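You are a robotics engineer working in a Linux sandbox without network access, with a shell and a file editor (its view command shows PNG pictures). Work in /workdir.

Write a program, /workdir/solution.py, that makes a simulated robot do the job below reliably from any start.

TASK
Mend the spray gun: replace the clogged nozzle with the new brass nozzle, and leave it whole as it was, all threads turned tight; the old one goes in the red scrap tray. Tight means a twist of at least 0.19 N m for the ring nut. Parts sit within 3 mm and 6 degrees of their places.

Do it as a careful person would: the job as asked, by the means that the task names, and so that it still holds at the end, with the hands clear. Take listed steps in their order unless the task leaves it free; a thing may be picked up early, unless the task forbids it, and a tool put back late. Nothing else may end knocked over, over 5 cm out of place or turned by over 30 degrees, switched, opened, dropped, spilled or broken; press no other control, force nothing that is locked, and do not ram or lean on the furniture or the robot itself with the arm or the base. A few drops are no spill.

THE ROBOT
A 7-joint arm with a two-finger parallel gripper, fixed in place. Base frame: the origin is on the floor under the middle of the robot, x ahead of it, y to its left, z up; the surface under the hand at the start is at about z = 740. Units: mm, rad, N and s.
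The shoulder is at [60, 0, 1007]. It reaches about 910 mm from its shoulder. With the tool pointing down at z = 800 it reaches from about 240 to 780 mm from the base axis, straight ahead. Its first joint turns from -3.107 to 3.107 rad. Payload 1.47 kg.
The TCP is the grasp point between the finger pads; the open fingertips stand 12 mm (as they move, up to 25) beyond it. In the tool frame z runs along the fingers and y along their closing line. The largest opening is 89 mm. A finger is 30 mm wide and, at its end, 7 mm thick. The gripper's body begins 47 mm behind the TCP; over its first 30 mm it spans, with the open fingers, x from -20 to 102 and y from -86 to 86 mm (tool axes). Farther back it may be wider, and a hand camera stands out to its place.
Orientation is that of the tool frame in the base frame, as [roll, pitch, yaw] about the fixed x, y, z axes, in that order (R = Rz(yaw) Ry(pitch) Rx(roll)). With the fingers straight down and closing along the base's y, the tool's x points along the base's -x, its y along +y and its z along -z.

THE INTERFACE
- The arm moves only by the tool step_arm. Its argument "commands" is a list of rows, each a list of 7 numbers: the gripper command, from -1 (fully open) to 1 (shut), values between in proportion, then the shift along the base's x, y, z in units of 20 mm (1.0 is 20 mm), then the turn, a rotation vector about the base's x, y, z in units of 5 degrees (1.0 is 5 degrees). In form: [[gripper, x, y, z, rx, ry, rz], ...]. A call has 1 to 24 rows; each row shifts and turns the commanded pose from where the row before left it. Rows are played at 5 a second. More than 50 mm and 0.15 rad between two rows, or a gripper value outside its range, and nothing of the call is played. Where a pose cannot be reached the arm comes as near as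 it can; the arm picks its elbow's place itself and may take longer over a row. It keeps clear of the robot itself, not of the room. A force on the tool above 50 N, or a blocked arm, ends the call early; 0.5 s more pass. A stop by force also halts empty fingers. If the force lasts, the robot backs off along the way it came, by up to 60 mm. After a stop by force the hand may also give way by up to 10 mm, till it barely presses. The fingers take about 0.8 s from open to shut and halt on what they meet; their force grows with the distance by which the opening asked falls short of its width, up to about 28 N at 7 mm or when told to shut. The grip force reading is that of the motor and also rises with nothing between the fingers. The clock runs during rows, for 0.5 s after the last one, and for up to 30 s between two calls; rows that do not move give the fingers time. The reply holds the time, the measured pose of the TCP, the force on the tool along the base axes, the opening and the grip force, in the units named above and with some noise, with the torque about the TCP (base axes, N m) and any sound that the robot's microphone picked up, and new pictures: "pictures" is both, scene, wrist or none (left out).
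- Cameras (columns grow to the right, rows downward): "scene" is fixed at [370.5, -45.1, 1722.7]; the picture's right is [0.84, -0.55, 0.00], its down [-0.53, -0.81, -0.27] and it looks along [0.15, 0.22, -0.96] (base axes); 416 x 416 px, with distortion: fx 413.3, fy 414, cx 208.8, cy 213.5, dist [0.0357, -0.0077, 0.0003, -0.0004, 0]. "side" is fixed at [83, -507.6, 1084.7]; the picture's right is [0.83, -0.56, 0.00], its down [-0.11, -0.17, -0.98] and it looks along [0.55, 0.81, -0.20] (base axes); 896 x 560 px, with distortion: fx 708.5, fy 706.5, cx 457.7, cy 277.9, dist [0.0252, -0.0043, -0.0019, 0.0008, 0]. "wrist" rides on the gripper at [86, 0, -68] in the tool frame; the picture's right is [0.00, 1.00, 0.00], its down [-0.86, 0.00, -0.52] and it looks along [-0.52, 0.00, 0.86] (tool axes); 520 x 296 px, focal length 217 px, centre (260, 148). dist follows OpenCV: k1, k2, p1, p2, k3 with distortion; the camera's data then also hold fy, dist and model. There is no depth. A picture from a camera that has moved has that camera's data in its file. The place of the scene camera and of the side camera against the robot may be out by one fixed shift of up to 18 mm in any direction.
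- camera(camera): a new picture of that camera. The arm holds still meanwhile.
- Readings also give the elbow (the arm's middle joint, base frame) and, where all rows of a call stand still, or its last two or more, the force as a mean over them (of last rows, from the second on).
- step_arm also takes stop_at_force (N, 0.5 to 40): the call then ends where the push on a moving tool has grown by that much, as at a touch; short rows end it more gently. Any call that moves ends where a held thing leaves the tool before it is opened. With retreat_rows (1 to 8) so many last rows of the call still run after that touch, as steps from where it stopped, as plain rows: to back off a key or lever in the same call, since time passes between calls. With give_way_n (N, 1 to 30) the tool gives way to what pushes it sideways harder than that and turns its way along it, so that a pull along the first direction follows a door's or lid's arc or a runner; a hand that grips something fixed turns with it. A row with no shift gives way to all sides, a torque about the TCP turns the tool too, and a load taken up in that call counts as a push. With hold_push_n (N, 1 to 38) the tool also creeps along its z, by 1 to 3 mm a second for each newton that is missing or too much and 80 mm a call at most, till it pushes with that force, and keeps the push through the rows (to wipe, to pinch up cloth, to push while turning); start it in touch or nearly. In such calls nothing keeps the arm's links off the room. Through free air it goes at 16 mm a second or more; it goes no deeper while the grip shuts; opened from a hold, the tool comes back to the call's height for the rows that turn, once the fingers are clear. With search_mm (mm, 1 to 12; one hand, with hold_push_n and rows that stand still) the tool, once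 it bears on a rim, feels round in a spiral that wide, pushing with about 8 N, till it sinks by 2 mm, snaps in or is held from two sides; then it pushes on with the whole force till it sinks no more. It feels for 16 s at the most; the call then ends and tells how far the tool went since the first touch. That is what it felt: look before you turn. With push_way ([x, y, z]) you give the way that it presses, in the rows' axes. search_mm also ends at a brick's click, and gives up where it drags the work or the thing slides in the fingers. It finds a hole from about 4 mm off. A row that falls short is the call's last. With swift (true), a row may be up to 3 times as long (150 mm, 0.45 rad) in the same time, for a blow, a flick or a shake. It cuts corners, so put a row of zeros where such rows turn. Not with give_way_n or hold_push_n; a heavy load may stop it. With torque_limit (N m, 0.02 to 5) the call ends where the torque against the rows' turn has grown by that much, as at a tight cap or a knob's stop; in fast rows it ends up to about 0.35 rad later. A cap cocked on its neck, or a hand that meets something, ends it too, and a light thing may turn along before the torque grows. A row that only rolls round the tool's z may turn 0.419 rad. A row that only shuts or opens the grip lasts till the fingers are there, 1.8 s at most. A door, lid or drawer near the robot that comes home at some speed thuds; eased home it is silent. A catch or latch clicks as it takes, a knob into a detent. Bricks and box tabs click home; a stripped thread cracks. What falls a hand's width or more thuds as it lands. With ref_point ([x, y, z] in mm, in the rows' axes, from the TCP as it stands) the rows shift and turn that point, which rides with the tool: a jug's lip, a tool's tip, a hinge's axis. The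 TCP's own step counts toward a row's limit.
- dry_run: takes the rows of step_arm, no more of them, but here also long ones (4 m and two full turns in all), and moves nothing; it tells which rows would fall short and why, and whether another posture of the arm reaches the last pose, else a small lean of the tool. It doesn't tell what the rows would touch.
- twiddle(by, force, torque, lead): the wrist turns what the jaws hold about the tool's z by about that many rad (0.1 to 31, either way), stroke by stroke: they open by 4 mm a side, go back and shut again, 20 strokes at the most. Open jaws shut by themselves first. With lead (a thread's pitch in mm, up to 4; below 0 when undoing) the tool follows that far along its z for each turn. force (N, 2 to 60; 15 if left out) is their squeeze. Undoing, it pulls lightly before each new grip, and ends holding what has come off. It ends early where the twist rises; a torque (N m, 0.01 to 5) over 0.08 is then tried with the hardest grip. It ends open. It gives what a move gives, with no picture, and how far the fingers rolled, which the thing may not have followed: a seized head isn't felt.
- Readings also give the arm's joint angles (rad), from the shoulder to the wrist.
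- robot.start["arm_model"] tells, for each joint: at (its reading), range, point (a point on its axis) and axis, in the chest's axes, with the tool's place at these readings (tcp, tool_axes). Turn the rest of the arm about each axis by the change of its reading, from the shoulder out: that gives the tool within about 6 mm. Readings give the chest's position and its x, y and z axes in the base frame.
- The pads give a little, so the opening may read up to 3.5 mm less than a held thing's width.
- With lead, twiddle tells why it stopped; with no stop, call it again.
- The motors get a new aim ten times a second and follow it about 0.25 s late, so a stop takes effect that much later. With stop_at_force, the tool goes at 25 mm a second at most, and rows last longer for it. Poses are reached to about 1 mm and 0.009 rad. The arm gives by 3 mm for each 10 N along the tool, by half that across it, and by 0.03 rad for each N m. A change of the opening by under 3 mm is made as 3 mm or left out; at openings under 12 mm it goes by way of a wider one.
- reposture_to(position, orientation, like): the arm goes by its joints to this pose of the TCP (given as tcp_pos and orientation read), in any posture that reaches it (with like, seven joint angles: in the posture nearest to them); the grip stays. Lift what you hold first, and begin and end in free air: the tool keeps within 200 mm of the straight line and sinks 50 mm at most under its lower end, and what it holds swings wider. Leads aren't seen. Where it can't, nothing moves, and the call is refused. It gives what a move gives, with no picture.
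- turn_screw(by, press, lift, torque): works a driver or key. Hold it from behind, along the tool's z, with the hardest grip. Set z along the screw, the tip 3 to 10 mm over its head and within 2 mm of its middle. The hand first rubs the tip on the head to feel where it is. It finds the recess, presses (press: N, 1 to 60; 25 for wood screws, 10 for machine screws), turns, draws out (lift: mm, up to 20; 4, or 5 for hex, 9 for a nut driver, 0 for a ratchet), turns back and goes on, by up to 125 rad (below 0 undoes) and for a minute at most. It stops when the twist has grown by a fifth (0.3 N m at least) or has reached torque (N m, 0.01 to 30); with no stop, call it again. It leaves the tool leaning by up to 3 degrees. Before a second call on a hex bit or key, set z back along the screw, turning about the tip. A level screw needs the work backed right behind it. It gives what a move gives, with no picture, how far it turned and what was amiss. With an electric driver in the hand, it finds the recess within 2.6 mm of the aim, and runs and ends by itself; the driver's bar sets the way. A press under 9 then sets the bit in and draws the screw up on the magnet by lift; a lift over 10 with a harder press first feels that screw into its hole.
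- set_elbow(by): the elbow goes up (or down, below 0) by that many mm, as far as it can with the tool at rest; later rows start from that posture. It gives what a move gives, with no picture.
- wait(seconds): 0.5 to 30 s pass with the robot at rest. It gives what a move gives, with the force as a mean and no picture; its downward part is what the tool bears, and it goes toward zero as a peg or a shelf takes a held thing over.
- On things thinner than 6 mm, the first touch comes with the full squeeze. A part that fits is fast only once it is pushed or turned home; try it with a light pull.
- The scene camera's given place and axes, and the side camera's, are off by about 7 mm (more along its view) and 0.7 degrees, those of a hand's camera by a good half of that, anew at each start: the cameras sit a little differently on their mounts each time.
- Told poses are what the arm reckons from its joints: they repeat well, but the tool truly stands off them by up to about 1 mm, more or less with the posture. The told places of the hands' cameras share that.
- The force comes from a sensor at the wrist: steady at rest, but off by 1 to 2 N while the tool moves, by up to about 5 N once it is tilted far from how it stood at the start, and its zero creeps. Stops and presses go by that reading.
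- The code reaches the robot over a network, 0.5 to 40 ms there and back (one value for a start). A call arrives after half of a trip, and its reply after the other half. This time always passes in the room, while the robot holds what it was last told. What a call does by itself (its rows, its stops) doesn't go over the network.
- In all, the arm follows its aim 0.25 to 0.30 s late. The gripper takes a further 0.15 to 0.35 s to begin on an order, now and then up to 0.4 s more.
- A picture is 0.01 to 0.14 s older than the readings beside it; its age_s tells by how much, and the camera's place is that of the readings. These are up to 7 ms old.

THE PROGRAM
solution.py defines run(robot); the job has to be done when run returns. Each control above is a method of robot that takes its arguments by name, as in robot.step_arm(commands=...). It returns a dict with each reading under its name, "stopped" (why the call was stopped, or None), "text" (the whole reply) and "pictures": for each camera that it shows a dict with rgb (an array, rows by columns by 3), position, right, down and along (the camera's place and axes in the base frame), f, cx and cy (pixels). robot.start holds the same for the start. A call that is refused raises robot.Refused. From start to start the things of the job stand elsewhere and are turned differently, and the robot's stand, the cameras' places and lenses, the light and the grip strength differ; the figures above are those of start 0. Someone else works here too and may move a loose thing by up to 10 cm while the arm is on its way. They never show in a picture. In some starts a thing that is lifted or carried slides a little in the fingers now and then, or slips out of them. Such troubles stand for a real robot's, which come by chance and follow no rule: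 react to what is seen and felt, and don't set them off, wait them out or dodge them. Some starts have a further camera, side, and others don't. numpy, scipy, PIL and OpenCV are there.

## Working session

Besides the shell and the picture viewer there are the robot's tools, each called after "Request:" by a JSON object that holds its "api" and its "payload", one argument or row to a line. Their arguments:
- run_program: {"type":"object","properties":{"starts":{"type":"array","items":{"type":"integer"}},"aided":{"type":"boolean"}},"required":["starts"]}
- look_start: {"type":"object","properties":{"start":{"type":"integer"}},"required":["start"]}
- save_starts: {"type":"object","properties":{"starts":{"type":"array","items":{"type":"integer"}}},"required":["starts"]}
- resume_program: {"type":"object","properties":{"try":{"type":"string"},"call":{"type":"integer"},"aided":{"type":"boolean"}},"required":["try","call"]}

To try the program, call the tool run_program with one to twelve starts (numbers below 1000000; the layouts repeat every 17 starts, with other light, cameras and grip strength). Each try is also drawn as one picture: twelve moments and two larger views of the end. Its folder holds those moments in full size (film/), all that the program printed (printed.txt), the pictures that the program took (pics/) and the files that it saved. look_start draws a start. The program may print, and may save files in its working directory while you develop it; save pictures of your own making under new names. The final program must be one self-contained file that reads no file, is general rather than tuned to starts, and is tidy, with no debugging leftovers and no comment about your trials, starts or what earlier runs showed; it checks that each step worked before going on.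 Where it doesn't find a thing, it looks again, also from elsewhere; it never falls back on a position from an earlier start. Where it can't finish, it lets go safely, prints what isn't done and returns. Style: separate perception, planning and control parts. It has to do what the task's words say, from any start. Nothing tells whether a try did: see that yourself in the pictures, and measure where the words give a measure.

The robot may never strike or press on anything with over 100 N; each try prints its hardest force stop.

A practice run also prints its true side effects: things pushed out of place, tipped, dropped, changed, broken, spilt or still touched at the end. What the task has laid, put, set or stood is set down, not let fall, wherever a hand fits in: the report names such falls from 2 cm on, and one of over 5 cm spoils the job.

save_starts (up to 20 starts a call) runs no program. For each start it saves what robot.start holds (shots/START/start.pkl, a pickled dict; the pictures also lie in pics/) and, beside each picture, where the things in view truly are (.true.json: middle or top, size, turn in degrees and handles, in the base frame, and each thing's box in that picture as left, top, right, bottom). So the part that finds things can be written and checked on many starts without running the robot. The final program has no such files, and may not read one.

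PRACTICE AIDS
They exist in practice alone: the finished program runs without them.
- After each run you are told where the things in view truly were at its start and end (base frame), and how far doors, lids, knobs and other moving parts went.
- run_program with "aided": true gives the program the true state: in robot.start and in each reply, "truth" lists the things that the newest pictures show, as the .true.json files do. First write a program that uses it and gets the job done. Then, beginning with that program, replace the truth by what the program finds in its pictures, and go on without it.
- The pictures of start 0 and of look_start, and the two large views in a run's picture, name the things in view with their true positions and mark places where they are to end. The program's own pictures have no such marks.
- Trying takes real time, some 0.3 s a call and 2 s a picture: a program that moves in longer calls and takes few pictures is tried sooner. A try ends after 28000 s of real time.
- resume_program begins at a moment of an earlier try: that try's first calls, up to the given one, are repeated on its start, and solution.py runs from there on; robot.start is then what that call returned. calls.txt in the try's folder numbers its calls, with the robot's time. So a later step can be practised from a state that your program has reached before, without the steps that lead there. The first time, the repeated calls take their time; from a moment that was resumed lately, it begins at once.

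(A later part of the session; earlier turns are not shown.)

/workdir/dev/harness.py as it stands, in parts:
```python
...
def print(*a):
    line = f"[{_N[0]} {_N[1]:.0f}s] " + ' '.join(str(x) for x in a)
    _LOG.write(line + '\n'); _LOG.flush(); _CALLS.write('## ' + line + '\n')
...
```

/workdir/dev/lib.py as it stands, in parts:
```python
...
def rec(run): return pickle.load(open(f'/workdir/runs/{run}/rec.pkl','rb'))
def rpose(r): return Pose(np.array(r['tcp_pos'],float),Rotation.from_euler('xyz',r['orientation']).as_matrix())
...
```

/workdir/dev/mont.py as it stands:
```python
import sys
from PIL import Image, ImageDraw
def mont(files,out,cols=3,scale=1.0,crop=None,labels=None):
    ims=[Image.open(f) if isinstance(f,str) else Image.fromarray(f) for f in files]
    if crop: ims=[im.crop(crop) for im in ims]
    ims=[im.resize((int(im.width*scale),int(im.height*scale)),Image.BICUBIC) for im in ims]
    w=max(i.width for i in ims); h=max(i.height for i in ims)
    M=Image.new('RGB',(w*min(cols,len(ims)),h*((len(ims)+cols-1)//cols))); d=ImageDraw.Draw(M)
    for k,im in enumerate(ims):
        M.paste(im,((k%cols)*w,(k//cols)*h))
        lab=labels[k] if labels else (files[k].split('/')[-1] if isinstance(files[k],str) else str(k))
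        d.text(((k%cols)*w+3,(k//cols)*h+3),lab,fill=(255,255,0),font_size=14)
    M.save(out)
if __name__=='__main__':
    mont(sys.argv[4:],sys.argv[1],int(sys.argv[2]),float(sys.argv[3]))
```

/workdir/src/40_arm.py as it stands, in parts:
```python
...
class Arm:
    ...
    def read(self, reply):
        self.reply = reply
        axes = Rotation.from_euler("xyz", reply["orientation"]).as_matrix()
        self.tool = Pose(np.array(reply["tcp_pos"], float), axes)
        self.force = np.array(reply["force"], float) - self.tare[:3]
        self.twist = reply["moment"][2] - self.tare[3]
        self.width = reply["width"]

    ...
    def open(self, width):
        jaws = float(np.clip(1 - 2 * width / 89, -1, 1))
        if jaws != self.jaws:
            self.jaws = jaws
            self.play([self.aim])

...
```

```bash
cd /workdir; cat src/30_plan.py src/40_arm.py; cat dev/lib.py
```

```text
# ============================================================================
# Planning
# ============================================================================

ROLL_LIMIT = 2.25     # of the camera's side, from the outward direction
WRIST = 247.0         # the wrist's distance behind the TCP
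HOVER = 50.0          # the hand looks from this far behind a grasp
HEAD_HOVER = 232.0    # the TCP's height above the bench when it is over the gun's head
OPENING = 14.0        # how much wider than a part the jaws open
LEAN_SEEN = 0.06      # a smaller lean of a part is within the error of the pictures


@dataclass
class Grasp:
    tool: Pose
    width: float              # of the part between the jaws
    kind: str = "axial"       # or "turning" or "moving"
    cost: float = 0.0         # how much less it is liked than the best
    extra: float = OPENING    # how much wider the jaws open

    @property
    def opening(self):
        return self.width + self.extra


@dataclass
class Load:
    """A part in the jaws, with its pose in the tool frame."""
    part: Part
    pose: Pose
    grasp: Grasp


def roll_of(tool):
    return wrap(yaw_and_tilt(tool.R)[0] - azimuth(tool.p))


def hand_at(point, roll, tilt=0.0):
    return Pose(np.array(point, float), tool_axes(azimuth(point) + roll, tilt))


def backed_off(tool, by):
    return tool.shifted(-by * tool.axis)


def overreach(tool):
    """By how much a pose lies beyond the arm's reach, judged by the place of the wrist."""
    wrist = backed_off(tool, WRIST).p - SHOULDER
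    return math.hypot(math.hypot(*wrist[:2]) - 76 * max(-tool.axis[2], 0), wrist[2]) - 645


def is_reachable(tool):
    slant = math.pi - tool.lean
    return (overreach(tool) < 5 and radius_of(backed_off(tool, WRIST).p) > 200 + 70 * slant
            and abs(roll_of(tool)) < ROLL_LIMIT - 0.4 * slant)


def within_reach(tool):
    """The pose, drawn in towards the robot as far as the arm's reach asks."""
    for _ in range(400):
        if overreach(tool) < -2:
            break
        tool = tool.shifted(-heading(azimuth(tool.p)))
    return tool


def line_of_poses(start, start_roll, goal, step, swing):
    """Poses along a straight line; the hand turns the way round that its wrist allows."""
    sweep = azimuth(goal.p) + roll_of(goal) - azimuth(start.p) - start_roll
    rest = rotvec_of(turn(-sweep * UP) @ goal.R @ start.R.T)
    count = math.ceil(max(np.linalg.norm(goal.p - start.p) / step, (abs(sweep) + np.linalg.norm(rest)) / swing, 1))
    return [Pose(start.p + share * (goal.p - start.p), turn(share * sweep * UP) @ turn(share * rest) @ start.R)
            for share in np.arange(1, count + 1) / count]


def survey_poses(centre, level, side):
    """Five views of the bench around `centre`, from different places and with the hand turned differently."""
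    out = azimuth(centre)
    middle = at_height(SHOULDER + np.clip(radius_of(centre) - 50, 380, 520) * heading(out), level + 330)
    return [hand_at(middle + side * aside * heading(out + math.pi / 2), side * roll, math.radians(tilt))
            for aside, roll, tilt in ((80, 2.25, 20), (0, 1.2, -10), (0, 0, 25), (0, -1.2, -10), (-80, -2.25, 20))]


def is_lying(pose):
    return abs(pose.axis[2]) < 0.7


def is_upright(pose):
    return pose.axis[2] >= 0.7


def righted(axes):
    """The axes after the shortest turn that brings their z upright."""
    return turn(unit(np.cross(axes[:, 2], UP)) * math.acos(np.clip(axes[2, 2], -1, 1))) @ axes


def axial_grasps(part, pose):
    """Grasps from above along the axis of an upright part: the ones with which it goes on the gun."""
    axis = pose.axis if pose.lean > LEAN_SEEN else UP
    lean = turn(np.cross(UP, axis))
    return [Grasp(Pose(part.middle(pose) + (part.hold + higher - part.height / 2) * axis, lean @ tool_axes(yaw)),
                  part.width, cost=2 * higher)
            for higher in (0, 2.5) for yaw in np.arange(36) * math.pi / 18]


def fingertip_corners(tool, width):
    return tool.apply([(x, 0, fingertip_reach(width)) for x in (-15, 15)])


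def turning_grasps(part, pose):
    """Grasps from which a quarter turn about the closing line stands a lying part up, or lays a flipped one down.

    The hand leans over the side of the part that is to come up, so that it clears the bench before and after.
    """
    lying, grasps = is_lying(pose), []
    more = (pose.lean - math.pi / 2) / 2 if lying else 0.0
    for side in [bearing(pose.axis)] if lying else np.arange(12) * math.pi / 6:
        for axes in (tool_axes(side, -math.radians(33) - more), tool_axes(side + math.pi, math.radians(57) + more)):
            tool = backed_off(Pose(part.middle(pose), axes), fingertip_reach(part.width) - 10)
            tool = tool.shifted(max(part.lowest(pose) + 1.3 - fingertip_corners(tool, part.width)[:, 2].min(), 0) * UP)
            short = part.foot_room - pose.undo(fingertip_corners(tool, part.width))[:, 2].min()
            grasps.append(Grasp(tool.shifted(max(short, 0) * lying * heading(side)), part.width, "turning"))
    return grasps


def quarter_turned(axes, tool):
    """A part's axes after the quarter turn that goes with a turning grasp."""
    if abs(axes[2, 2]) < 0.7:
        return righted(axes)
    return turn(unit(np.cross(UP, tool.axis)) * math.pi / 2) @ axes


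def moving_grasps(part, pose):
    """Grasps of all kinds with a level closing line, good enough to carry a part to a better place."""
    along, grasps = bearing(pose.axis), []
    lines = [(yaw, part.width) for yaw in ([along] if is_lying(pose) else np.arange(6) * math.pi / 6)]
    lines += [(along + math.pi / 2, part.height)] if is_lying(pose) and part is not CAP else []
    for (yaw, width), half, tilt, aside, depth in itertools.product(
            lines, (0, math.pi), (0, -20, 20, -36, 36, 55), (0, -5, 5, -10, 10), (9, 6.5, 4)):
        axes = tool_axes(yaw + half, math.radians(tilt))
        tool = Pose(part.middle(pose) - axes @ (aside, 0, fingertip_reach(width) - depth), axes)
        corners = fingertip_corners(tool, width)
        on_flange = part is CAP and pose.undo(corners)[:, 2].min() < part.foot_room
        if corners[:, 2].min() > part.lowest(pose) + 1.3 and not on_flange:
            cost = 12 + 0.4 * abs(aside) + 0.3 * (9 - depth) ** 2 + abs(tilt) / 8 + 6 * (width != part.width)
            grasps.append(Grasp(tool, width, "moving", cost))
    return grasps


@functools.lru_cache(maxsize=None)
def hand_points(width):
    """Points on the outside of the hand and wrist (tool frame), and the room that each should have."""
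    tip = fingertip_reach(width)
    finger = [(x, side * (width / 2 + out), tip - back) for x in np.linspace(-15, 15, 7) for side in (-1, 1)
              for out, back in ((0, 0), (4, 0), (8, 0), (13, 15), (20, 32))]
    body = [(x, side * (width / 2 + out), z) for x in (-12, 12) for side in (-1, 1)
            for out, z in ((28, -30), (46, -52), (36, -72))]
    body += [(x * thick, y, z) for thick, z in ((26, -45), (31, -75), (36, -110), (40, -150))
             for x in (-1, 1) for y in (-50, -25, 0, 25, 50)]
    body += [(x, y, z) for x, z in ((-57, -80), (-57, -118), (72, -72), (97, -56), (113, -87)) for y in (-25, 0, 25)]
    body += [55 * heading(angle) + z * UP for angle in np.arange(8) * math.pi / 4 for z in (-180, -215, -250, -290)]
    return np.array(finger + body, float), np.array([0.0] * len(finger) + [6.0] * len(body))


def forearm_points(tool):
    """Points on the underside of the forearm, which rises from the wrist towards the robot."""
    wrist = backed_off(tool, WRIST).p
    out, across = heading(azimuth(wrist)), heading(azimuth(wrist) + math.pi / 2)
    return np.array([wrist - back * out + aside * across + (0.4 * back - 75) * UP
                     for back in (50, 100, 150) for aside in (-50, 0, 50)])


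class Site:
    """What stands where on the bench, and the choice of grasps, free spots and routes among it."""

    def __init__(self):
        self.bench = Bench()
        self.gun = self.tray = self.board = None
        self.mounted = [OLD_NOZZLE, CAP, RING]
        self.loose = {}
        self.open_depth = None
        self.failed = []      # hand poses that didn't work

    @property
    def level(self):
        return self.bench.level

    def things(self, without=None):
        """Models and poses of everything known."""
        things = [(GUN, self.gun), (AIR_INLET, self.gun), (TRAY_SHELL, self.tray), (BOARD, self.board)]
        things += [(part.model, part.on_gun(self.gun)) for part in self.mounted if part is not without]
        things += [(part.model, pose) for part, pose in self.loose.items() if part is not without]
        return [(model, pose) for model, pose in things if pose is not None]

    def gap(self, points, without=None):
        return np.min([model.gap(pose, points) for model, pose in self.things(without)], axis=0)

    def support(self, spot):
        """The height of whatever lies under a spot: the bench, the tray's floor, the board or the gun's plate."""
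        heights = np.arange(0.5, 26.0)
        gaps = [model.gap(pose, at_height(spot, self.level) + heights[:, None] * UP)
                for model, pose in self.things() if model in (GUN, BOARD, TRAY_SHELL)]
        return self.level + heights[np.min(gaps, axis=0) < 0].max(initial=0.0)

    def unexplained(self, spots, part):
        """Leaves out the spots where something else is known to show a part's colour."""
        others = [(AIR_INLET, self.gun, 15, 42), (GUN, self.gun, 1, 28)]
        others += [(other.model, pose, 5, 12) for other, pose in self.loose.items() if other is not part]
        return [spot for spot in spots
                if all(model.gap(pose, spot + height * UP) > least for model, pose, least, height in others)]

    def is_on_head(self, pose):
        return pose.p[2] > self.level + HEAD_TOP - 30

    def is_seated(self, part, pose):
        seat = part.on_gun(self.gun)
        return (flat_distance(pose.p, seat.p) < 2.5 and abs(pose.p[2] - seat.p[2]) < 2.5 and pose.lean < 0.08
                and (not part.keyed or abs(wrap(pose.yaw - seat.yaw, math.pi)) < math.radians(3.5)))

    def map_open_bench(self):
        """Marks the bench that is free of unknown things, such as the leaflet."""
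        bench = self.bench
        known = self.gap(np.dstack([bench.chart.xy, np.full(bench.top.shape, self.level + 10)])) < 45
        self.open_depth = bench.chart.depth(~opened(~(bench.top & bench.wood | known), 4))

    def room(self, tool, width, without=None, load=None):
        """The hand's least distance from known things, and how far it reaches out over the unknown."""
        points, margins = hand_points(round(width))
        points, margins = np.vstack([tool.apply(points), forearm_points(tool)]), np.pad(margins, (0, 9), "edge")
        height = points[:, 2] - self.level
        gap = min((self.gap(points, without) - margins).min(), height[margins > 0].min() + 8)
        if load is not None:
            size = math.hypot(load.part.width, load.part.height) / 2
            gap = min(gap, self.gap(load.part.middle(tool * load.pose)[None])[0] - size)
        beyond = -self.bench.chart.value(self.open_depth, points) - 0.3 * height
        return gap, beyond[height < 290].max(initial=0.0)

    def merit(self, grasp, part, roll):
        """Higher for a surer grasp with more room, and with less turning from `roll`."""
        tool = grasp.tool
        if not is_reachable(tool) or any(np.linalg.norm(tool.p - other.p) < 5 and np.trace(tool.R.T @ other.R) > 2.9
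                                         for other in self.failed):
            return -math.inf
        gap, overhang = self.room(tool, grasp.opening, part)
        if gap < 0.5:
            return -math.inf
        return 3 * min(gap, 4) + min(gap, 15) - 0.25 * overhang - abs(roll_of(tool) - roll) - grasp.cost

    def has_way_in(self, grasp, part):
        hover = backed_off(grasp.tool, HOVER)
        way = [backed_off(grasp.tool, by) for by in (12, 30)] + [hover.shifted(by * UP) for by in range(0, 200, 30)]
        return all(self.room(tool, grasp.opening, part)[0] > 0.5 for tool in way)

    def ranked(self, grasps, part, roll):
        """The grasps that can be done, best first; where room is short the jaws open less."""
        grasps = grasps + [dataclasses.replace(grasp, cost=grasp.cost + 7, extra=OPENING / 2) for grasp in grasps]
        merits = np.array([self.merit(grasp, part, roll) for grasp in grasps])
        return (grasps[k] for k in np.argsort(-merits) if merits[k] > -math.inf and self.has_way_in(grasps[k], part))

    def grasp(self, part, pose, roll, to_fit):
        """The best grasp of a loose part, or None.  One that is `to_fit` on the gun has to come upright."""
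        direct = axial_grasps(part, pose) if is_upright(pose) else turning_grasps(part, pose) if to_fit else []
        return next(self.ranked(direct + moving_grasps(part, pose), part, roll), None)

    def free_spots(self, near, clear):
        """Spots on the bench, nearest first, with bare wood for `clear` all round them."""
        chart = self.bench.chart
        spots = np.dstack([chart.xy, np.full(chart.xy.shape[:2], self.level)])[::5, ::5].reshape(-1, 3)
        spots = spots[(radius_of(spots) > 340) & (radius_of(spots) < 630) & (self.bench.inside(spots) > clear)]
        spots = spots[(chart.value(self.open_depth, spots) > clear) & (self.gap(spots + 10 * UP) > clear)]
        return spots[np.argsort(np.linalg.norm((spots - near)[:, :2], axis=1))]

    def set_downs(self, load, axes, spot, roll):
        """Ways, best first, to rest a held part on a spot, with these axes turned about the vertical."""
        tools = [load.part.resting(turn(yaw * UP) @ axes, spot) * load.pose.inverse()
                 for yaw in np.arange(12) * math.pi / 6]
        return self.ranked([Grasp(tool, load.grasp.width) for tool in tools], load.part, roll)

    def can_go_on(self, part, pose):
        """Whether a part at this pose is upright or can be stood up from there, with room to spare."""
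        return is_upright(pose) or any(self.merit(grasp, part, 0.0) > 20 and self.has_way_in(grasp, part)
                                       for grasp in turning_grasps(part, pose))

    def parking(self, load, axes, near, roll):
        """A way to set a held part down on a free spot, with room to go on with it from there."""
        part = load.part
        for clear in (85, 65, 45):
            for spot in self.free_spots(near, clear)[:30]:
                for way in itertools.islice(self.set_downs(load, axes, spot, roll), 4):
                    gap, overhang = self.room(way.tool, way.opening, part)
                    if gap > clear / 7 and overhang < 100 - clear and self.can_go_on(part, way.tool * load.pose):
                        return way
        raise Trouble(f"there is no free spot for the {part.name}")

    def seating(self, load, roll):
        """The hand pose, turned as nearly by `roll` as may be, that has the held part on its seat."""
        seat = load.part.on_gun(self.gun)
        yaws = (0, math.pi) if load.part.keyed else np.arange(180) * math.pi / 90
        return min((Pose(seat.p, seat.R @ turn(yaw * UP)) * load.pose.inverse() for yaw in yaws),
                   key=lambda tool: abs(roll_of(tool) - roll))

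    def route(self, start, start_roll, goal, width, load):
        """Up, across and down again, no higher than the things on the way ask for."""
        ceiling = max(self.level + 275, start.p[2], goal.p[2])
        for height in np.append(np.arange(max(start.p[2], goal.p[2]), ceiling, 25), ceiling):
            first, second = (within_reach(Pose(at_height(end.p, height), end.R)) for end in (start, goal))
            rooms = np.array([self.room(tool, width, load=load)
                              for tool in line_of_poses(first, start_roll, second, 20, 0.25)[:-1] or [first]])
            if rooms[:, 0].min() > 10 and rooms[:, 1].max() < 25:
                break
        return [first, second, goal]


# ============================================================================
# Control
# ============================================================================

GIVE = np.array([0.2, 0.2, 0.3])   # how far the arm gives for each newton


class Arm:
    """Moves the hand through absolute poses, and keeps the latest readings."""

    def __init__(self, robot):
        self.robot = robot
        self.jaws = -1.0
        self.mount = Pose.upright((0, 0, 0))
        self.tare = np.zeros(4)
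        self.read(robot.start)
        self.aim = self.tool

    def read(self, reply):
        self.reply = reply
        axes = Rotation.from_euler("xyz", reply["orientation"]).as_matrix()
        self.tool = Pose(np.array(reply["tcp_pos"], float), axes)
        self.force = np.array(reply["force"], float) - self.tare[:3]
        self.twist = reply["moment"][2] - self.tare[3]
        self.width = reply["width"]

    @property
    def roll(self):
        """The hand's turn from the outward direction, counted on past half a turn as the wrist is."""
        wrist = -self.reply["joint angles"][6]
        return wrist + wrap(roll_of(self.aim) - wrist)

    def rows(self, poses):
        return [[self.jaws, *((new.p - old.p) / 20).tolist(), *(np.degrees(rotvec_of(new.R @ old.R.T)) / 5).tolist()]
                for old, new in zip([self.aim, *poses], poses)]

    def play(self, poses, **options):
        """Goes through the poses, one row each, in whole tenths of a mm.  Returns whether there was no stop."""
        poses = [Pose(self.aim.p + np.round(pose.p - self.aim.p, 1), pose.R) for pose in poses]
        for first in range(0, len(poses), 24):
            batch = poses[first:first + 24]
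            self.read(self.robot.step_arm(commands=self.rows(batch), **options))
            if self.reply["stopped"]:
                self.aim = self.tool
                return False
            self.aim = batch[-1]
        return True

    def move(self, *goals, step=32.0, **options):
        poses, roll = [self.aim], self.roll
        for goal in goals:
            poses += line_of_poses(poses[-1], roll, goal, step, 0.14)
            roll = roll_of(goal)
        return self.play(poses[1:], **options)

    def feel(self, goal, force=3.0):
        """Moves slowly till the goal or a touch.  Returns whether it touched."""
        return not self.move(goal, step=3.0, stop_at_force=force)

    def search(self):
        """Feels round in a spiral, pushing lightly, till the held part sinks into its place."""
        if self.play([self.aim] * 2, hold_push_n=5, search_mm=6, push_way=[0, 0, -1]):
            self.aim = self.tool.shifted(-GIVE * self.force * UP)

    def zero_force(self):
        self.tare = self.tare + [*self.force, self.twist]
        self.read(self.reply)

    def comply(self, push=0.0):
        """Goes along with something fixed that the jaws hold, till it only presses down on it with `push`."""
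        excess = self.force - push * UP
        if np.linalg.norm(excess) > 2.0:
            self.play([self.aim.shifted(GIVE * excess)])

    def spin(self, angle, rate=0.4, lead=0.0, **options):
        """Turns the hand about the vertical, anticlockwise from above, and rises by `lead` for each turn."""
        count = math.ceil(abs(angle) / rate)
        return self.play([Pose(self.aim.p + lead * part / math.tau * UP, turn(part * UP) @ self.aim.R)
                          for part in np.arange(1, count + 1) * angle / count], **options)

    def open(self, width):
        jaws = float(np.clip(1 - 2 * width / 89, -1, 1))
        if jaws != self.jaws:
            self.jaws = jaws
            self.play([self.aim])

    def shut(self):
        self.open(0)

    def holds(self, width):
        return self.jaws == 1 and abs(self.width - width) < 0.12 * width + 2

    def rest(self):
        """Stands still, for steady readings."""
        self.play([self.aim] * 2)

    def look(self):
        self.play([self.aim], pictures="wrist")
        return View(self.reply["pictures"]["wrist"], self.tool, self.width).remount(self.mount)

    def overview(self):
        return View(self.robot.camera(camera="scene")["pictures"]["scene"])

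    def raise_elbow(self):
        self.read(self.robot.set_elbow(by=150))


import glob,pickle,sys,os,time,json
sys.path.insert(0,'/workdir/dev')
from mont import mont
for _f in sorted(glob.glob('/workdir/src/*.py')):
    exec(compile(open(_f).read(),_f,'exec'))
dbg=print
def view_of(s):
    r=s['read']
    if s['cam']!='wrist': return View(s['pic'])
    return View(s['pic'],Pose(np.array(r['tcp_pos'],float),Rotation.from_euler('xyz',r['orientation']).as_matrix()),r['width'])
def load(run): return pickle.load(open(f'/workdir/runs/{run}/shots.pkl','rb'))
def tru(S,name):
    for s in (S if isinstance(S,list) else [S]):
        for t in s['truth'] or []:
            if t['name']==name: return t
SURVEYS=[os.path.basename(p) for p in sorted(glob.glob('/workdir/runs/00[78]_*'))]
np.set_printoptions(precision=2,suppress=True,linewidth=170)
def overlay(v,items,scale=4,size=(130,110),centre=None,gamma=0.7,screens=()):
    """crop around first item with the outlines drawn"""
    E=[EdgeEvidence(m,p,v,screens,3) for m,p in items]
    c=centre if centre is not None else (E[0].pixels.min(0)+E[0].pixels.max(0))/2 if len(E[0].pixels) else v.size/2
    o=np.array(c)-np.array(size)/2
    M=np.array([[scale,0,-o[0]*scale],[0,scale,-o[1]*scale]],float)
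    im=cv2.warpAffine(v.rgb,M,(int(size[0]*scale),int(size[1]*scale)),flags=cv2.INTER_CUBIC)
    im=np.ascontiguousarray((255*(np.clip(im,0,255)/255)**gamma).astype(np.uint8))
    for e in E:
        for q,s in zip(e.pixels,e.support()):
            cv2.circle(im,tuple(int(round(x)) for x in (q-o)*scale),1,(0,255,0) if s>0.3 else (255,0,255),-1)
    return im
def mount_of(run):
    C=pickle.load(open('/workdir/dev/calib.pkl','rb')); st=run.split('_')[1]
    for (r,n),(p,R,z,_) in C.items():
        if r.split('_')[1]==st and n==11: return Pose(p,R),z
def tpose(t,z=740):
    h=t['size'][2]
    return Pose.upright(np.array(t['centre'])-[0,0,h/2-(z-740)],math.radians(t['yaw']))
def rec(run): return pickle.load(open(f'/workdir/runs/{run}/rec.pkl','rb'))
def rpose(r): return Pose(np.array(r['tcp_pos'],float),Rotation.from_euler('xyz',r['orientation']).as_matrix())
def rview(r,mount=None):
    v=View(r['pictures']['wrist'],rpose(r),r['width'])
    return v.remount(mount) if mount else v
def replay_job(run, upto=None, hook=None):
    """runs the solution.py of that run against its own record; returns its namespace and job"""
    src=open(f'/workdir/runs/{run}/solution.py').read().split('# ---- dev harness ----')[0]
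    import types
    mod=types.ModuleType('old'); sys.modules['old']=mod; ns=mod.__dict__; exec(compile(src,'old','exec'),ns); ns['print']=ns['dbg']=lambda *a:None
    R=rec(run); k=[0]
    class Stop(BaseException): pass
    class Rob:
        start=R[0][2]; Refused=ValueError
        def __getattr__(s,name):
            def call(**kw):
                k[0]+=1
                if k[0]>=len(R) or (upto and k[0]>upto): raise Stop()
                if hook: hook(k[0],job)
                return R[k[0]][2]
            return call
    job=ns['Job'](Rob())
    try: job.mend()
    except Stop: pass
    except Exception as e: print('ended',e)
    return ns,job
def mount_run(run):
    f=f'/workdir/runs/{run}/mount.pkl'
    if not os.path.exists(f):
        ns,job=replay_job(run,24); pickle.dump((job.arm.mount.p,job.arm.mount.R,job.site.level),open(f,'wb'))
    p,R,z=pickle.load(open(f,'rb')); return Pose(p,R),z
def truth(r,name):
    return next((t for t in r.get('truth') or [] if t['name']==name),None)
```

```bash
cd /workdir; grep -n -i "set down\|pick\|hold\|slip\|head" runs/015_start0/log.txt | cut -c1-200; grep -n -B14 -A6 "set down air cap" runs/015_start0/moves.txt | cut -c1-330
```

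```text
14:[73 131s] set down ring nut True [ 0.1 -0.4  0.9] 1.9 0
16:[84 152s] set down air cap True [-0.   0.3 14.3] 1.66 0
19:[97 178s] set down clogged nozzle True [ 0.1 -0.6  0.4] 0.49 0
21:[103 190s] pick axial brass nozzle [-0.4  3.8  0. ] 0.08 1.02 0 36.0 [5.9 0. ]
26:[113 208s] pick axial brass nozzle [ 0.2 -0.3  0. ] 0.66 0.95 0 36.0 [18.  0.]
28:[119 219s] hold brass nozzle [-0.8  0.2 39.3] (array([-1.1,  0.7, 39.4]), 0.0, 0.48)
31:[123 228s] hold brass nozzle [-1.1  0.7 39.4] (array([-1.4,  1. , 39.1]), 0.0, 0.32)
32:[128 235s] head brass nozzle [511.1 198.6 740.1] (array([ 0.2,  0.1, -0.4]), 0.3, 0.0, 0.67)
33:[131 242s] pick axial air cap [1.3 0.  0. ] 0.59 -0.6 0 46.5 [28.5  0. ]
35:[137 252s] hold air cap [-0.6 -0.  32.7] (array([-0.2, -0.6, 30.9]), 0.4, 0.49)
37:[140 258s] hold air cap [-0.2 -0.6 30.9] (array([-0.2, -1. , 30.6]), 0.6, 0.47)
38:[145 265s] head air cap [510.9 198.6 740.1] (array([ 0.2, -0.1, -0.4]), 0.8, 3.0, 0.55)
39:[148 272s] pick axial ring nut [0.5 0.5 0. ] 0.42 0.88 0 69.5 [45.4  0. ]
40:[154 282s] the ring nut has slipped out; putting that right
43:[160 294s] pick axial ring nut [-0.3 -0.1  0. ] 0.54 -1.19 0 69.5 [25.4  0. ]
45:[167 308s] hold ring nut [-0.  -0.1 23.9] (array([-0.7,  0.4, 27. ]), 0.0, 0.43)
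47:[170 315s] hold ring nut [-0.7  0.4 27. ] (array([-1.2,  0.5, 26.7]), 0.0, 0.35)
61:[216 391s] head air cap [510.7 198.8 740.1] (array([ 1.1, -0.1,  0.4]), 1.5, -177.4, 0.54)
62:[216 391s] head ring nut [510.7 198.8 740.1] (array([ 0. , -0.4, -0.1]), 1.1, -0.0, 0.57)
86-73 step_arm n13 {'stop_at_force': 3.0} t130.6 [365.0, 174.7, 764.3] [3.141, -0.005, 2.415] F[-0.2, 0.1, 0.1] M[-0.02, -0.03, -0.01] w55.4 j7 -1.911 stopped in row 12: the force on the tool changed by as much as was asked; the commanded po   
87-## [73 131s] set down ring nut True [ 0.1 -0.4  0.9] 1.9 0
88-74 step_arm n1 {} t131.8 [365.0, 174.7, 764.3] [3.141, -0.005, 2.415] F[0.0, 0.0, -0.1] M[-0.01, 0.0, 0.0] w69.0 j7 -1.911    
89-75 step_arm n4 {} t133.1 [364.9, 174.6, 814.5] [3.14, -0.003, 2.417] F[0.2, 0.1, 0.0] M[-0.02, 0.02, -0.01] w69.4 j7 -1.902    
90-76 step_arm n1 {} t134.4 [364.9, 174.6, 814.5] [3.14, -0.003, 2.417] F[0.0, 0.1, -0.2] M[-0.02, 0.0, -0.01] w46.4 j7 -1.902    
91-77 step_arm n11 {} t137.2 [510.6, 198.4, 971.6] [3.14, 0.003, 1.918] F[-0.5, -0.1, -0.4] M[-0.01, -0.06, -0.01] w46.4 j7 -1.501    
92-78 step_arm n1 {'pictures': 'wrist'} t137.9 [510.8, 198.7, 971.9] [3.14, 0.003, 1.918] F[0.0, 0.1, -0.2] M[-0.02, -0.01, -0.01] w46.4 j7 -1.501   brass [545.0, 429.0, 758.0] y88.0 t0 | air c [510.0, 198.0, 914.0] y-79.0 t0 | ring  [365.0, 175.0, 751.0] y-138.0 t0 | clogg [510.0, 198.0, 902.0] y-79.0 t0 
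93-## [78 138s] gun [510.5 199.  740.1] [-0.4  0.5  0. ] -79.7 0.52
94-79 step_arm n1 {} t138.8 [510.9, 198.9, 963.7] [3.14, 0.003, 1.918] F[-0.2, -0.1, 0.0] M[0.01, -0.03, -0.01] w46.4 j7 -1.501    
95-80 step_arm n13 {'stop_at_force': 4.0} t141.9 [510.7, 199.3, 927.7] [3.14, 0.003, 1.918] F[0.0, 0.2, 0.1] M[-0.04, -0.01, -0.01] w46.4 j7 -1.499    
96-81 step_arm n1 {} t143.3 [510.6, 199.3, 927.6] [3.14, 0.003, 1.918] F[0.0, 0.1, 0.0] M[-0.02, 0.0, -0.01] w32.8 j7 -1.499    
97-82 step_arm n15 {'stop_at_force': 5.0} t146.8 [510.2, 199.2, 972.3] [3.14, 0.003, 1.918] F[-0.1, -0.2, -0.5] M[0.03, -0.01, -0.02] w32.4 j7 -1.499    
98-83 step_arm n13 {} t150.0 [365.2, 299.6, 801.2] [3.138, 0.002, 2.441] F[-0.3, 0.0, -0.3] M[0.0, -0.05, -0.01] w32.4 j7 -1.63    
99-84 step_arm n13 {'stop_at_force': 3.0} t152.0 [364.8, 300.4, 785.7] [3.14, 0.01, 2.442] F[-0.4, 0.0, 0.3] M[-0.01, -0.07, -0.01] w32.4 j7 -1.602 stopped in row 7: the force on the tool changed by as much as was asked; the commanded pos   
100:## [84 152s] set down air cap True [-0.   0.3 14.3] 1.66 0
101-85 step_arm n1 {} t153.1 [364.8, 300.4, 785.7] [3.14, 0.009, 2.442] F[-0.2, 0.2, 0.0] M[-0.04, -0.03, -0.01] w46.4 j7 -1.602    
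102-86 step_arm n4 {} t154.5 [364.4, 300.6, 836.2] [3.14, 0.01, 2.442] F[-0.3, 0.2, -0.3] M[-0.04, -0.04, -0.02] w46.4 j7 -1.634    
103-87 step_arm n1 {} t155.6 [364.4, 300.6, 836.2] [3.14, 0.01, 2.442] F[0.0, 0.3, -0.5] M[-0.05, 0.0, -0.02] w35.5 j7 -1.634    
104-88 step_arm n12 {} t158.6 [510.2, 198.2, 971.8] [-3.138, -0.002, 1.918] F[-0.2, 0.1, 0.0] M[-0.02, -0.03, -0.02] w35.5 j7 -1.504    
105-89 step_arm n1 {'pictures': 'wrist'} t159.3 [509.8, 198.5, 971.8] [-3.14, -0.002, 1.92] F[-0.2, 0.0, -0.2] M[-0.01, -0.04, -0.02] w35.5 j7 -1.504   brass [545.0, 429.0, 758.0] y88.0 t0 | air c [365.0, 300.0, 758.0] y-45.0 t0 | ring  [365.0, 175.0, 751.0] y-138.0 t0 | clogg [510.0, 199.0, 902.0] y-80.0 t0 
106-## [89 159s] gun [510.5 198.7 740.1] [-0.1 -0.3  0. ] -79.7 0.49
```

```bash
cd /workdir/dev; cat > /tmp/a.py <<'E'
exec(open('/workdir/dev/lib.py').read())
R=rec('015_start0')
for k in list(range(80,90))+list(range(148,156))+[161,162,163,164,165,166,167]:
    r=R[k][2]
    print(k,R[k][0],r['tcp_pos'],[(t['name'][:5],t['centre'],t['yaw'],t.get('tilt')) for t in r.get('truth') or [] if t['name'][:4] in('air ','ring')])
print(R[84][2]['text'])
print(R[154][2]['text'])
E
python /tmp/a.py; cat /workdir/runs/015_start0/printed.txt | tail -20; ls /workdir/runs/015_start0
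```

```text
80 step_arm [510.7, 199.3, 927.7] [('air c', [510.0, 198.0, 914.0], -79.0, 0), ('ring ', [365.0, 175.0, 751.0], -138.0, 0)]
81 step_arm [510.6, 199.3, 927.6] [('air c', [511.0, 199.0, 914.0], -79.0, 0), ('ring ', [365.0, 175.0, 751.0], -138.0, 0)]
82 step_arm [510.2, 199.2, 972.3] [('air c', [510.0, 199.0, 945.0], -75.0, 2), ('ring ', [365.0, 175.0, 751.0], -138.0, 0)]
83 step_arm [365.2, 299.6, 801.2] [('air c', [365.0, 300.0, 774.0], -45.0, 2), ('ring ', [365.0, 175.0, 751.0], -138.0, 0)]
84 step_arm [364.8, 300.4, 785.7] [('air c', [365.0, 300.0, 759.0], -45.0, 2), ('ring ', [365.0, 175.0, 751.0], -138.0, 0)]
85 step_arm [364.8, 300.4, 785.7] [('air c', [365.0, 300.0, 758.0], -45.0, 0), ('ring ', [365.0, 175.0, 751.0], -138.0, 0)]
86 step_arm [364.4, 300.6, 836.2] [('air c', [365.0, 300.0, 758.0], -45.0, 0), ('ring ', [365.0, 175.0, 751.0], -138.0, 0)]
87 step_arm [364.4, 300.6, 836.2] [('air c', [365.0, 300.0, 758.0], -45.0, 0), ('ring ', [365.0, 175.0, 751.0], -138.0, 0)]
88 step_arm [510.2, 198.2, 971.8] [('air c', [365.0, 300.0, 758.0], -45.0, 0), ('ring ', [365.0, 175.0, 751.0], -138.0, 0)]
89 step_arm [509.8, 198.5, 971.8] [('air c', [365.0, 300.0, 758.0], -45.0, 0), ('ring ', [365.0, 175.0, 751.0], -138.0, 0)]
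148 step_arm [364.7, 174.5, 813.4] [('air c', [510.0, 199.0, 914.0], -77.0, 0), ('ring ', [365.0, 175.0, 751.0], -138.0, 0)]
149 step_arm [365.7, 175.3, 799.0] [('air c', [510.0, 199.0, 914.0], -77.0, 0), ('ring ', [365.0, 175.0, 751.0], -138.0, 0)]
150 step_arm [365.5, 175.1, 763.0] [('air c', [510.0, 199.0, 914.0], -77.0, 0), ('ring ', [365.0, 175.0, 751.0], -138.0, 0)]
151 step_arm [365.6, 175.1, 763.2] [('air c', [510.0, 199.0, 914.0], -77.0, 0), ('ring ', [365.0, 175.0, 751.0], -138.0, 0)]
152 step_arm [364.8, 174.6, 813.5] [('air c', [510.0, 199.0, 914.0], -77.0, 0), ('ring ', [364.0, 175.0, 767.0], -134.0, 14)]
153 step_arm [365.2, 175.3, 820.6] [('air c', [510.0, 199.0, 914.0], -77.0, 0), ('ring ', [382.0, 175.0, 751.0], -133.0, 0)]
154 step_arm [365.2, 175.2, 820.9] [('air c', [510.0, 199.0, 914.0], -77.0, 0), ('ring ', [382.0, 175.0, 751.0], -133.0, 0)]
155 step_arm [365.0, 175.5, 844.5] [('air c', [510.0, 199.0, 914.0], -77.0, 0), ('ring ', [382.0, 175.0, 751.0], -133.0, 0)]
161 step_arm [382.5, 174.3, 799.2] [('air c', [510.0, 199.0, 914.0], -77.0, 0), ('ring ', [382.0, 175.0, 751.0], -133.0, 0)]
162 step_arm [382.9, 174.6, 763.2] [('air c', [510.0, 199.0, 914.0], -77.0, 0), ('ring ', [382.0, 175.0, 751.0], -133.0, 0)]
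163 step_arm [382.8, 174.5, 763.1] [('air c', [510.0, 199.0, 914.0], -77.0, 0), ('ring ', [382.0, 175.0, 751.0], -133.0, 0)]
164 step_arm [382.6, 174.9, 812.9] [('air c', [510.0, 199.0, 914.0], -77.0, 0), ('ring ', [382.0, 175.0, 801.0], -133.0, 0)]
165 step_arm [482.9, 193.7, 997.4] [('air c', [510.0, 199.0, 914.0], -77.0, 0), ('ring ', [483.0, 194.0, 982.0], 9.0, 0)]
166 step_arm [511.5, 198.6, 972.5] [('air c', [510.0, 199.0, 914.0], -77.0, 0), ('ring ', [511.0, 199.0, 957.0], 48.0, 0)]
167 step_arm [511.2, 198.3, 972.3] [('air c', [510.0, 199.0, 914.0], -77.0, 0), ('ring ', [511.0, 198.0, 957.0], 48.0, 0)]
t: 152.0
tcp_pos: [364.8, 300.4, 785.7]
orientation: [3.14, 0.01, 2.442]
force: [-0.4, 0.0, 0.3]
moment: [-0.01, -0.07, -0.01]
width: 32.4
finger_force: 27.9
joint angles: [0.611, 0.194, 0.166, 2.403, -0.079, 0.546, -1.602]
elbow: [143.0, 68.0, 1285.0]
joints allow a turn about the tool's z of: [4.887, -1.571]
chest position: [0.0, 0.0, 1006.8]
chest axes: [[1.0, 0.0, 0.0], [0.0, 1.0, 0.0], [0.0, 0.0, 1.0]]
stopped in row 7: the force on the tool changed by as much as was asked; the commanded pose now lies on the row's line, as far along as the tool got
t: 281.9
tcp_pos: [365.2, 175.2, 820.9]
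orientation: [-3.142, 0.003, 1.391]
force: [-0.3, 0.3, 0.1]
mean force: [-0.3, 0.37, 0.16]
moment: [-0.04, -0.05, -0.01]
width: 69.4
finger_force: 0.0
joint angles: [0.49, -0.122, 0.033, 2.653, 0.002, 0.611, -0.869]
elbow: [74.1, 9.2, 1304.0]
joints allow a turn about the tool's z of: [4.014, -2.269]
chest position: [0.0, 0.0, 1006.8]
chest axes: [[1.0, 0.0, 0.0], [0.0, 1.0, 0.0], [0.0, 0.0, 1.0]]
calls.txt
film
film.png
log.txt
moves.txt
pics
printed.txt
rec.pkl
solution.py
```

```bash
cd /workdir; for s in 0 1 5; do echo == $s; grep -h "tight\|screw" runs/015_start$s/log.txt | cut -c1-150; done; cat > /tmp/a.py <<'E'
exec(open('/workdir/dev/lib.py').read())
R=rec('015_start0')
for k in range(188,212):
    r=R[k][2]
    print(k,R[k][0],r['tcp_pos'],round(math.degrees(rpose(r).yaw),1),r['moment'],r['width'],r['finger_force'],[(t['name'][:5],t['centre'],t['yaw'],t.get('tilt')) for t in r.get('truth') or [] if t['name'][:4] in('spra','ring')])
print(R[0][2]['truth'])
E
python /tmp/a.py
```

```text
== 0
[33 65s] unscrew [510.3 197.8 907.9] [-0.6 -0.5 -0.7]
[40 76s] unscrew [510.3 197.9 909.1] [-0.3 -1.1 -0.1]
[47 86s] unscrew [509.6 198.5 911.3] [-1.9  1.5  0.5]
[55 98s] unscrew [509.7 198.4 913.3] [ 0.6  0.2 -1.7]
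[63 109s] unscrew [509.6 198.5 915.7] [0.4 0.4 0.3]
[69 120s] unscrew [509.9 198.  917.2] [ 1.2 -0.5 -0.8]
[171 318s] screw [510.  198.1 917.2] [ 2.5 -0.2 -0.3] 0.01 3.99 None
[177 329s] screw [510.1 197.9 915.1] [ 2.9 -0.6  0.8] 0.05 7.99 None
[182 339s] screw [510.2 198.3 913.3] [ 0.3 -0.2  0.7] -0.01 11.99 None
[186 347s] screw [510.1 198.8 911.2] [-0.3  1.   0.3] 0.02 15.99 None
[191 360s] screw [510.2 198.3 909.7] [0.2 0.1 0.5] 0.01 19.99 None
[195 370s] screw [509.5 198.1 908.9] [0.1 0.3 0.3] -0.16 21.66 stopped in row 14: the torque grew by the amount asked; the commanded pose is now the m
[198 372s] tight 0.19 0.308 [ 0.1 -0.6  3.2] 55.8
[200 374s] tight 0.19 0.269 [ 0.1 -0.5  3.2] 55.8
[202 376s] tight 0.23 0.222 [-0.1 -0.2  2.8] 55.8
[204 377s] tight 0.25 0.189 [0.5 0.1 2.7] 55.4
[206 379s] tight 0.16 0.14 [-0.1  0.1  3.2] 55.0
[208 381s] tight 0.1 0.102 [0.5 0.  3.2] 54.2
[210 382s] tight 0.31 0.065 [ 0.  -0.1  3.1] 54.2
== 1
[34 67s] unscrew [ 455.2 -493.6  907.9] [-0.4 -3.3 -1.8]
[42 79s] unscrew [ 455.6 -493.   911.3] [-1.  -1.3  0. ]
[50 91s] unscrew [ 455.9 -492.2  913.5] [1.3 1.7 0.2]
[58 102s] unscrew [ 456.  -492.1  916. ] [ 1.8  1.1 -0.1]
[65 114s] unscrew [ 456.  -491.9  917.1] [ 3.  -0.7 -0.7]
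[72 126s] unscrew [ 455.7 -491.9  919.1] [ 1.6  0.9 -0.1]
[152 285s] screw [ 455.6 -492.9  914.5] [-0.9  2.5  0.7] 0.05 3.99 None
[157 295s] screw [ 455.4 -492.8  913. ] [0.7 0.1 1.2] 0.0 7.99 None
[161 304s] screw [ 455.8 -492.9  911.5] [ 2.8 -2.5  2.2] 0.05 11.99 None
[166 315s] screw [ 455.8 -492.7  910.1] [0.1 0.3 1.8] 0.05 15.99 None
[171 330s] screw [ 456.1 -492.8  907.8] [-0.4  0.   0.3] 0.02 19.99 None
[175 339s] screw [ 455.6 -492.5  907.1] [ 0.2 -0.1  0.3] -0.21 21.67 stopped in row 14: the torque grew by the amount asked; the commanded pose is now
[178 341s] tight 0.22 0.297 [-0.5  1.1  4.1] 53.9
[180 343s] tight 0.26 0.253 [0.1 0.2 3.1] 53.9
[182 345s] tight 0.26 0.212 [-0.4  0.1  3.2] 53.9
[184 346s] tight 0.31 0.176 [-0.2 -0.1  2.9] 53.9
== 5
[34 68s] unscrew [ 536.2 -168.5  908.6] [-1.4 -0.4 -0.4]
[42 79s] unscrew [ 536.1 -168.5  911.4] [-0.7 -1.2  0.4]
[50 91s] unscrew [ 535.9 -167.4  914.2] [ 1.4  0.3 -1.7]
[57 102s] unscrew [ 536.  -167.5  917.3] [-0.6  2.5  0.7]
[64 112s] unscrew [ 535.9 -167.7  919.1] [0.1 0.1 0.4]
[71 123s] unscrew [ 536.2 -167.9  921. ] [-0.2  0.  -0.1]
[190 362s] screw [ 535.9 -168.4  915. ] [ 1.9 -2.2  1.2] 0.04 3.98 None
[195 372s] screw [ 536.  -168.2  913.1] [-3.   0.3  0.9] 0.05 7.98 None
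[201 382s] screw [ 536.3 -167.8  911.1] [-0.5  0.   2.9] 0.05 11.98 None
[207 392s] screw [ 535.8 -168.2  909.8] [-0.3 -0.5  3.5] 0.04 15.98 None
[213 407s] screw [ 536.  -168.   908.7] [-0.1 -0.6  3.3] 0.03 19.98 None
[218 417s] screw [ 536.4 -167.9  908. ] [0.4 0.9 0.1] -0.18 21.68 stopped in row 14: the torque grew by the amount asked; the commanded pose is now th
[221 419s] tight 0.19 0.269 [-0.5  0.3  2.9] 55.1
[223 421s] tight 0.23 0.231 [-0.9  0.4  2.8] 55.1
[225 423s] tight 0.26 0.189 [-0.8 -0.2  3.1] 55.1
[227 424s] tight 0.29 0.151 [-0.9  0.   2.9] 55.1
188 step_arm [510.2, 198.5, 911.2] 138.8 [-0.06, -0.05, -0.01] 65.5 0.1 [('ring ', [510.0, 198.0, 896.0], -149.0, 0), ('spray', [882.0, 157.0, 873.0], -85.0, 0)]
189 step_arm [510.0, 198.0, 911.6] 138.7 [-0.06, -0.01, -0.01] 56.2 27.3 [('ring ', [510.0, 198.0, 896.0], -149.0, 0), ('spray', [882.0, 157.0, 873.0], -85.0, 0)]
190 step_arm [510.0, 198.4, 910.0] -51.0 [-0.03, -0.03, 0.03] 56.2 28.3 [('ring ', [510.0, 198.0, 895.0], 21.0, 0), ('spray', [882.0, 157.0, 873.0], -85.0, 0)]
191 step_arm [510.2, 198.3, 909.7] -90.3 [-0.05, -0.03, 0.0] 56.2 28.0 [('ring ', [510.0, 198.0, 894.0], -18.0, 0), ('spray', [882.0, 157.0, 873.0], -85.0, 0)]
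192 step_arm [510.2, 198.3, 909.7] -90.3 [-0.04, -0.03, 0.0] 65.9 0.0 [('ring ', [510.0, 198.0, 894.0], -18.0, 0), ('spray', [882.0, 157.0, 873.0], -85.0, 0)]
193 step_arm [510.3, 198.1, 909.5] 138.8 [-0.09, -0.05, -0.01] 65.9 0.0 [('ring ', [510.0, 198.0, 894.0], -18.0, 0), ('spray', [882.0, 157.0, 873.0], -85.0, 0)]
194 step_arm [510.2, 197.9, 909.6] 138.7 [-0.07, -0.03, 0.0] 55.8 28.2 [('ring ', [510.0, 198.0, 894.0], -18.0, 0), ('spray', [882.0, 157.0, 873.0], -85.0, 0)]
195 step_arm [509.5, 198.1, 908.9] 42.7 [-0.06, -0.01, -0.17] 55.8 27.7 [('ring ', [510.0, 198.0, 893.0], -114.0, 0), ('spray', [882.0, 157.0, 873.0], -85.0, 0)]
196 step_arm [509.5, 198.1, 908.9] 42.8 [-0.09, 0.01, -0.18] 55.8 27.6 [('ring ', [510.0, 198.0, 893.0], -114.0, 0), ('spray', [882.0, 157.0, 873.0], -85.0, 0)]
197 step_arm [509.4, 198.1, 908.9] 41.5 [-0.03, 0.03, 0.19] 55.8 27.4 [('ring ', [510.0, 198.0, 893.0], -116.0, 0), ('spray', [882.0, 157.0, 873.0], -85.0, 0)]
198 step_arm [509.5, 198.1, 908.9] 41.4 [-0.03, 0.03, 0.18] 55.8 27.9 [('ring ', [510.0, 198.0, 893.0], -116.0, 0), ('spray', [882.0, 157.0, 873.0], -85.0, 0)]
199 step_arm [509.5, 198.1, 908.9] 39.2 [-0.05, 0.05, 0.19] 55.8 27.9 [('ring ', [510.0, 198.0, 893.0], -118.0, 0), ('spray', [882.0, 157.0, 873.0], -85.0, 0)]
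200 step_arm [509.5, 198.1, 908.9] 39.2 [-0.01, 0.09, 0.18] 55.8 27.8 [('ring ', [510.0, 198.0, 893.0], -118.0, 0), ('spray', [882.0, 157.0, 873.0], -85.0, 0)]
201 step_arm [509.5, 198.1, 908.9] 36.5 [-0.08, -0.04, 0.24] 55.8 27.4 [('ring ', [510.0, 198.0, 893.0], -120.0, 0), ('spray', [882.0, 157.0, 873.0], -85.0, 0)]
202 step_arm [509.5, 198.1, 908.9] 36.5 [-0.09, 0.01, 0.22] 55.8 27.3 [('ring ', [510.0, 198.0, 893.0], -121.0, 0), ('spray', [882.0, 157.0, 873.0], -85.0, 0)]
203 step_arm [509.7, 198.2, 908.9] 34.6 [-0.07, 0.02, 0.24] 55.4 28.0 [('ring ', [510.0, 198.0, 893.0], -122.0, 0), ('spray', [882.0, 157.0, 873.0], -85.0, 0)]
204 step_arm [509.7, 198.2, 908.9] 34.6 [-0.08, -0.01, 0.24] 55.4 27.2 [('ring ', [510.0, 198.0, 893.0], -122.0, 0), ('spray', [882.0, 157.0, 873.0], -85.0, 0)]
205 step_arm [509.8, 198.3, 908.8] 31.8 [-0.05, 0.02, 0.15] 55.0 26.6 [('ring ', [510.0, 198.0, 893.0], -122.0, 0), ('spray', [882.0, 157.0, 873.0], -85.0, 0)]
206 step_arm [509.8, 198.3, 908.8] 31.8 [-0.08, 0.0, 0.15] 55.0 26.0 [('ring ', [510.0, 198.0, 893.0], -122.0, 0), ('spray', [882.0, 157.0, 873.0], -85.0, 0)]
207 step_arm [509.9, 198.4, 908.6] 29.6 [0.04, 0.11, 0.11] 54.2 25.4 [('ring ', [510.0, 198.0, 893.0], -122.0, 0), ('spray', [882.0, 157.0, 873.0], -85.0, 0)]
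208 step_arm [509.9, 198.4, 908.7] 29.6 [0.08, 0.09, 0.09] 54.2 24.9 [('ring ', [510.0, 198.0, 893.0], -122.0, 0), ('spray', [882.0, 157.0, 873.0], -85.0, 0)]
209 step_arm [509.9, 198.4, 908.6] 27.5 [-0.08, -0.04, 0.29] 54.2 25.4 [('ring ', [510.0, 198.0, 893.0], -124.0, 0), ('spray', [882.0, 157.0, 873.0], -85.0, 0)]
210 step_arm [509.9, 198.4, 908.6] 27.5 [-0.08, -0.03, 0.3] 54.2 25.2 [('ring ', [510.0, 198.0, 893.0], -124.0, 0), ('spray', [882.0, 157.0, 873.0], -85.0, 0)]
211 step_arm [509.9, 198.4, 908.6] 27.4 [-0.08, -0.08, 0.27] 54.2 24.9 [('ring ', [510.0, 198.0, 893.0], -124.0, 0), ('spray', [882.0, 157.0, 873.0], -85.0, 0)]
[{'name': 'plaster spray gun', 'centre': [517.0, 159.0, 818.0], 'size': [231.0, 104.0, 156.0], 'yaw': -79.0, 'tilt': 0, 'foot_top_z': [740.0, 896.0]}, {'name': 'brass nozzle', 'centre': [545.0, 429.0, 758.0], 'size': [22.0, 22.0, 36.0], 'yaw': 88.0, 'tilt': 0, 'foot_top_z': [740.0, 776.0]}, {'name': 'air cap', 'centre': [510.0, 198.0, 914.0], 'size': [39.0, 39.0, 36.0], 'yaw': -79.0, 'tilt': 0, 'foot_top_z': [896.0, 932.0]}, {'name': 'ring nut', 'centre': [510.0, 198.0, 893.0], 'size': [54.0, 54.0, 22.0], 'yaw': -79.0, 'tilt': 0, 'foot_top_z': [882.0, 904.0]}, {'name': 'clogged nozzle', 'centre': [510.0, 198.0, 902.0], 'size': [22.0, 22.0, 36.0], 'yaw': -79.0, 'tilt': 0, 'foot_top_z': [884.0, 920.0]}, {'name': 'gun scrap', 'top': [587.0, -76.0, 744.0], 'size': [114.0, 94.0], 'yaw': -80.0}]
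```

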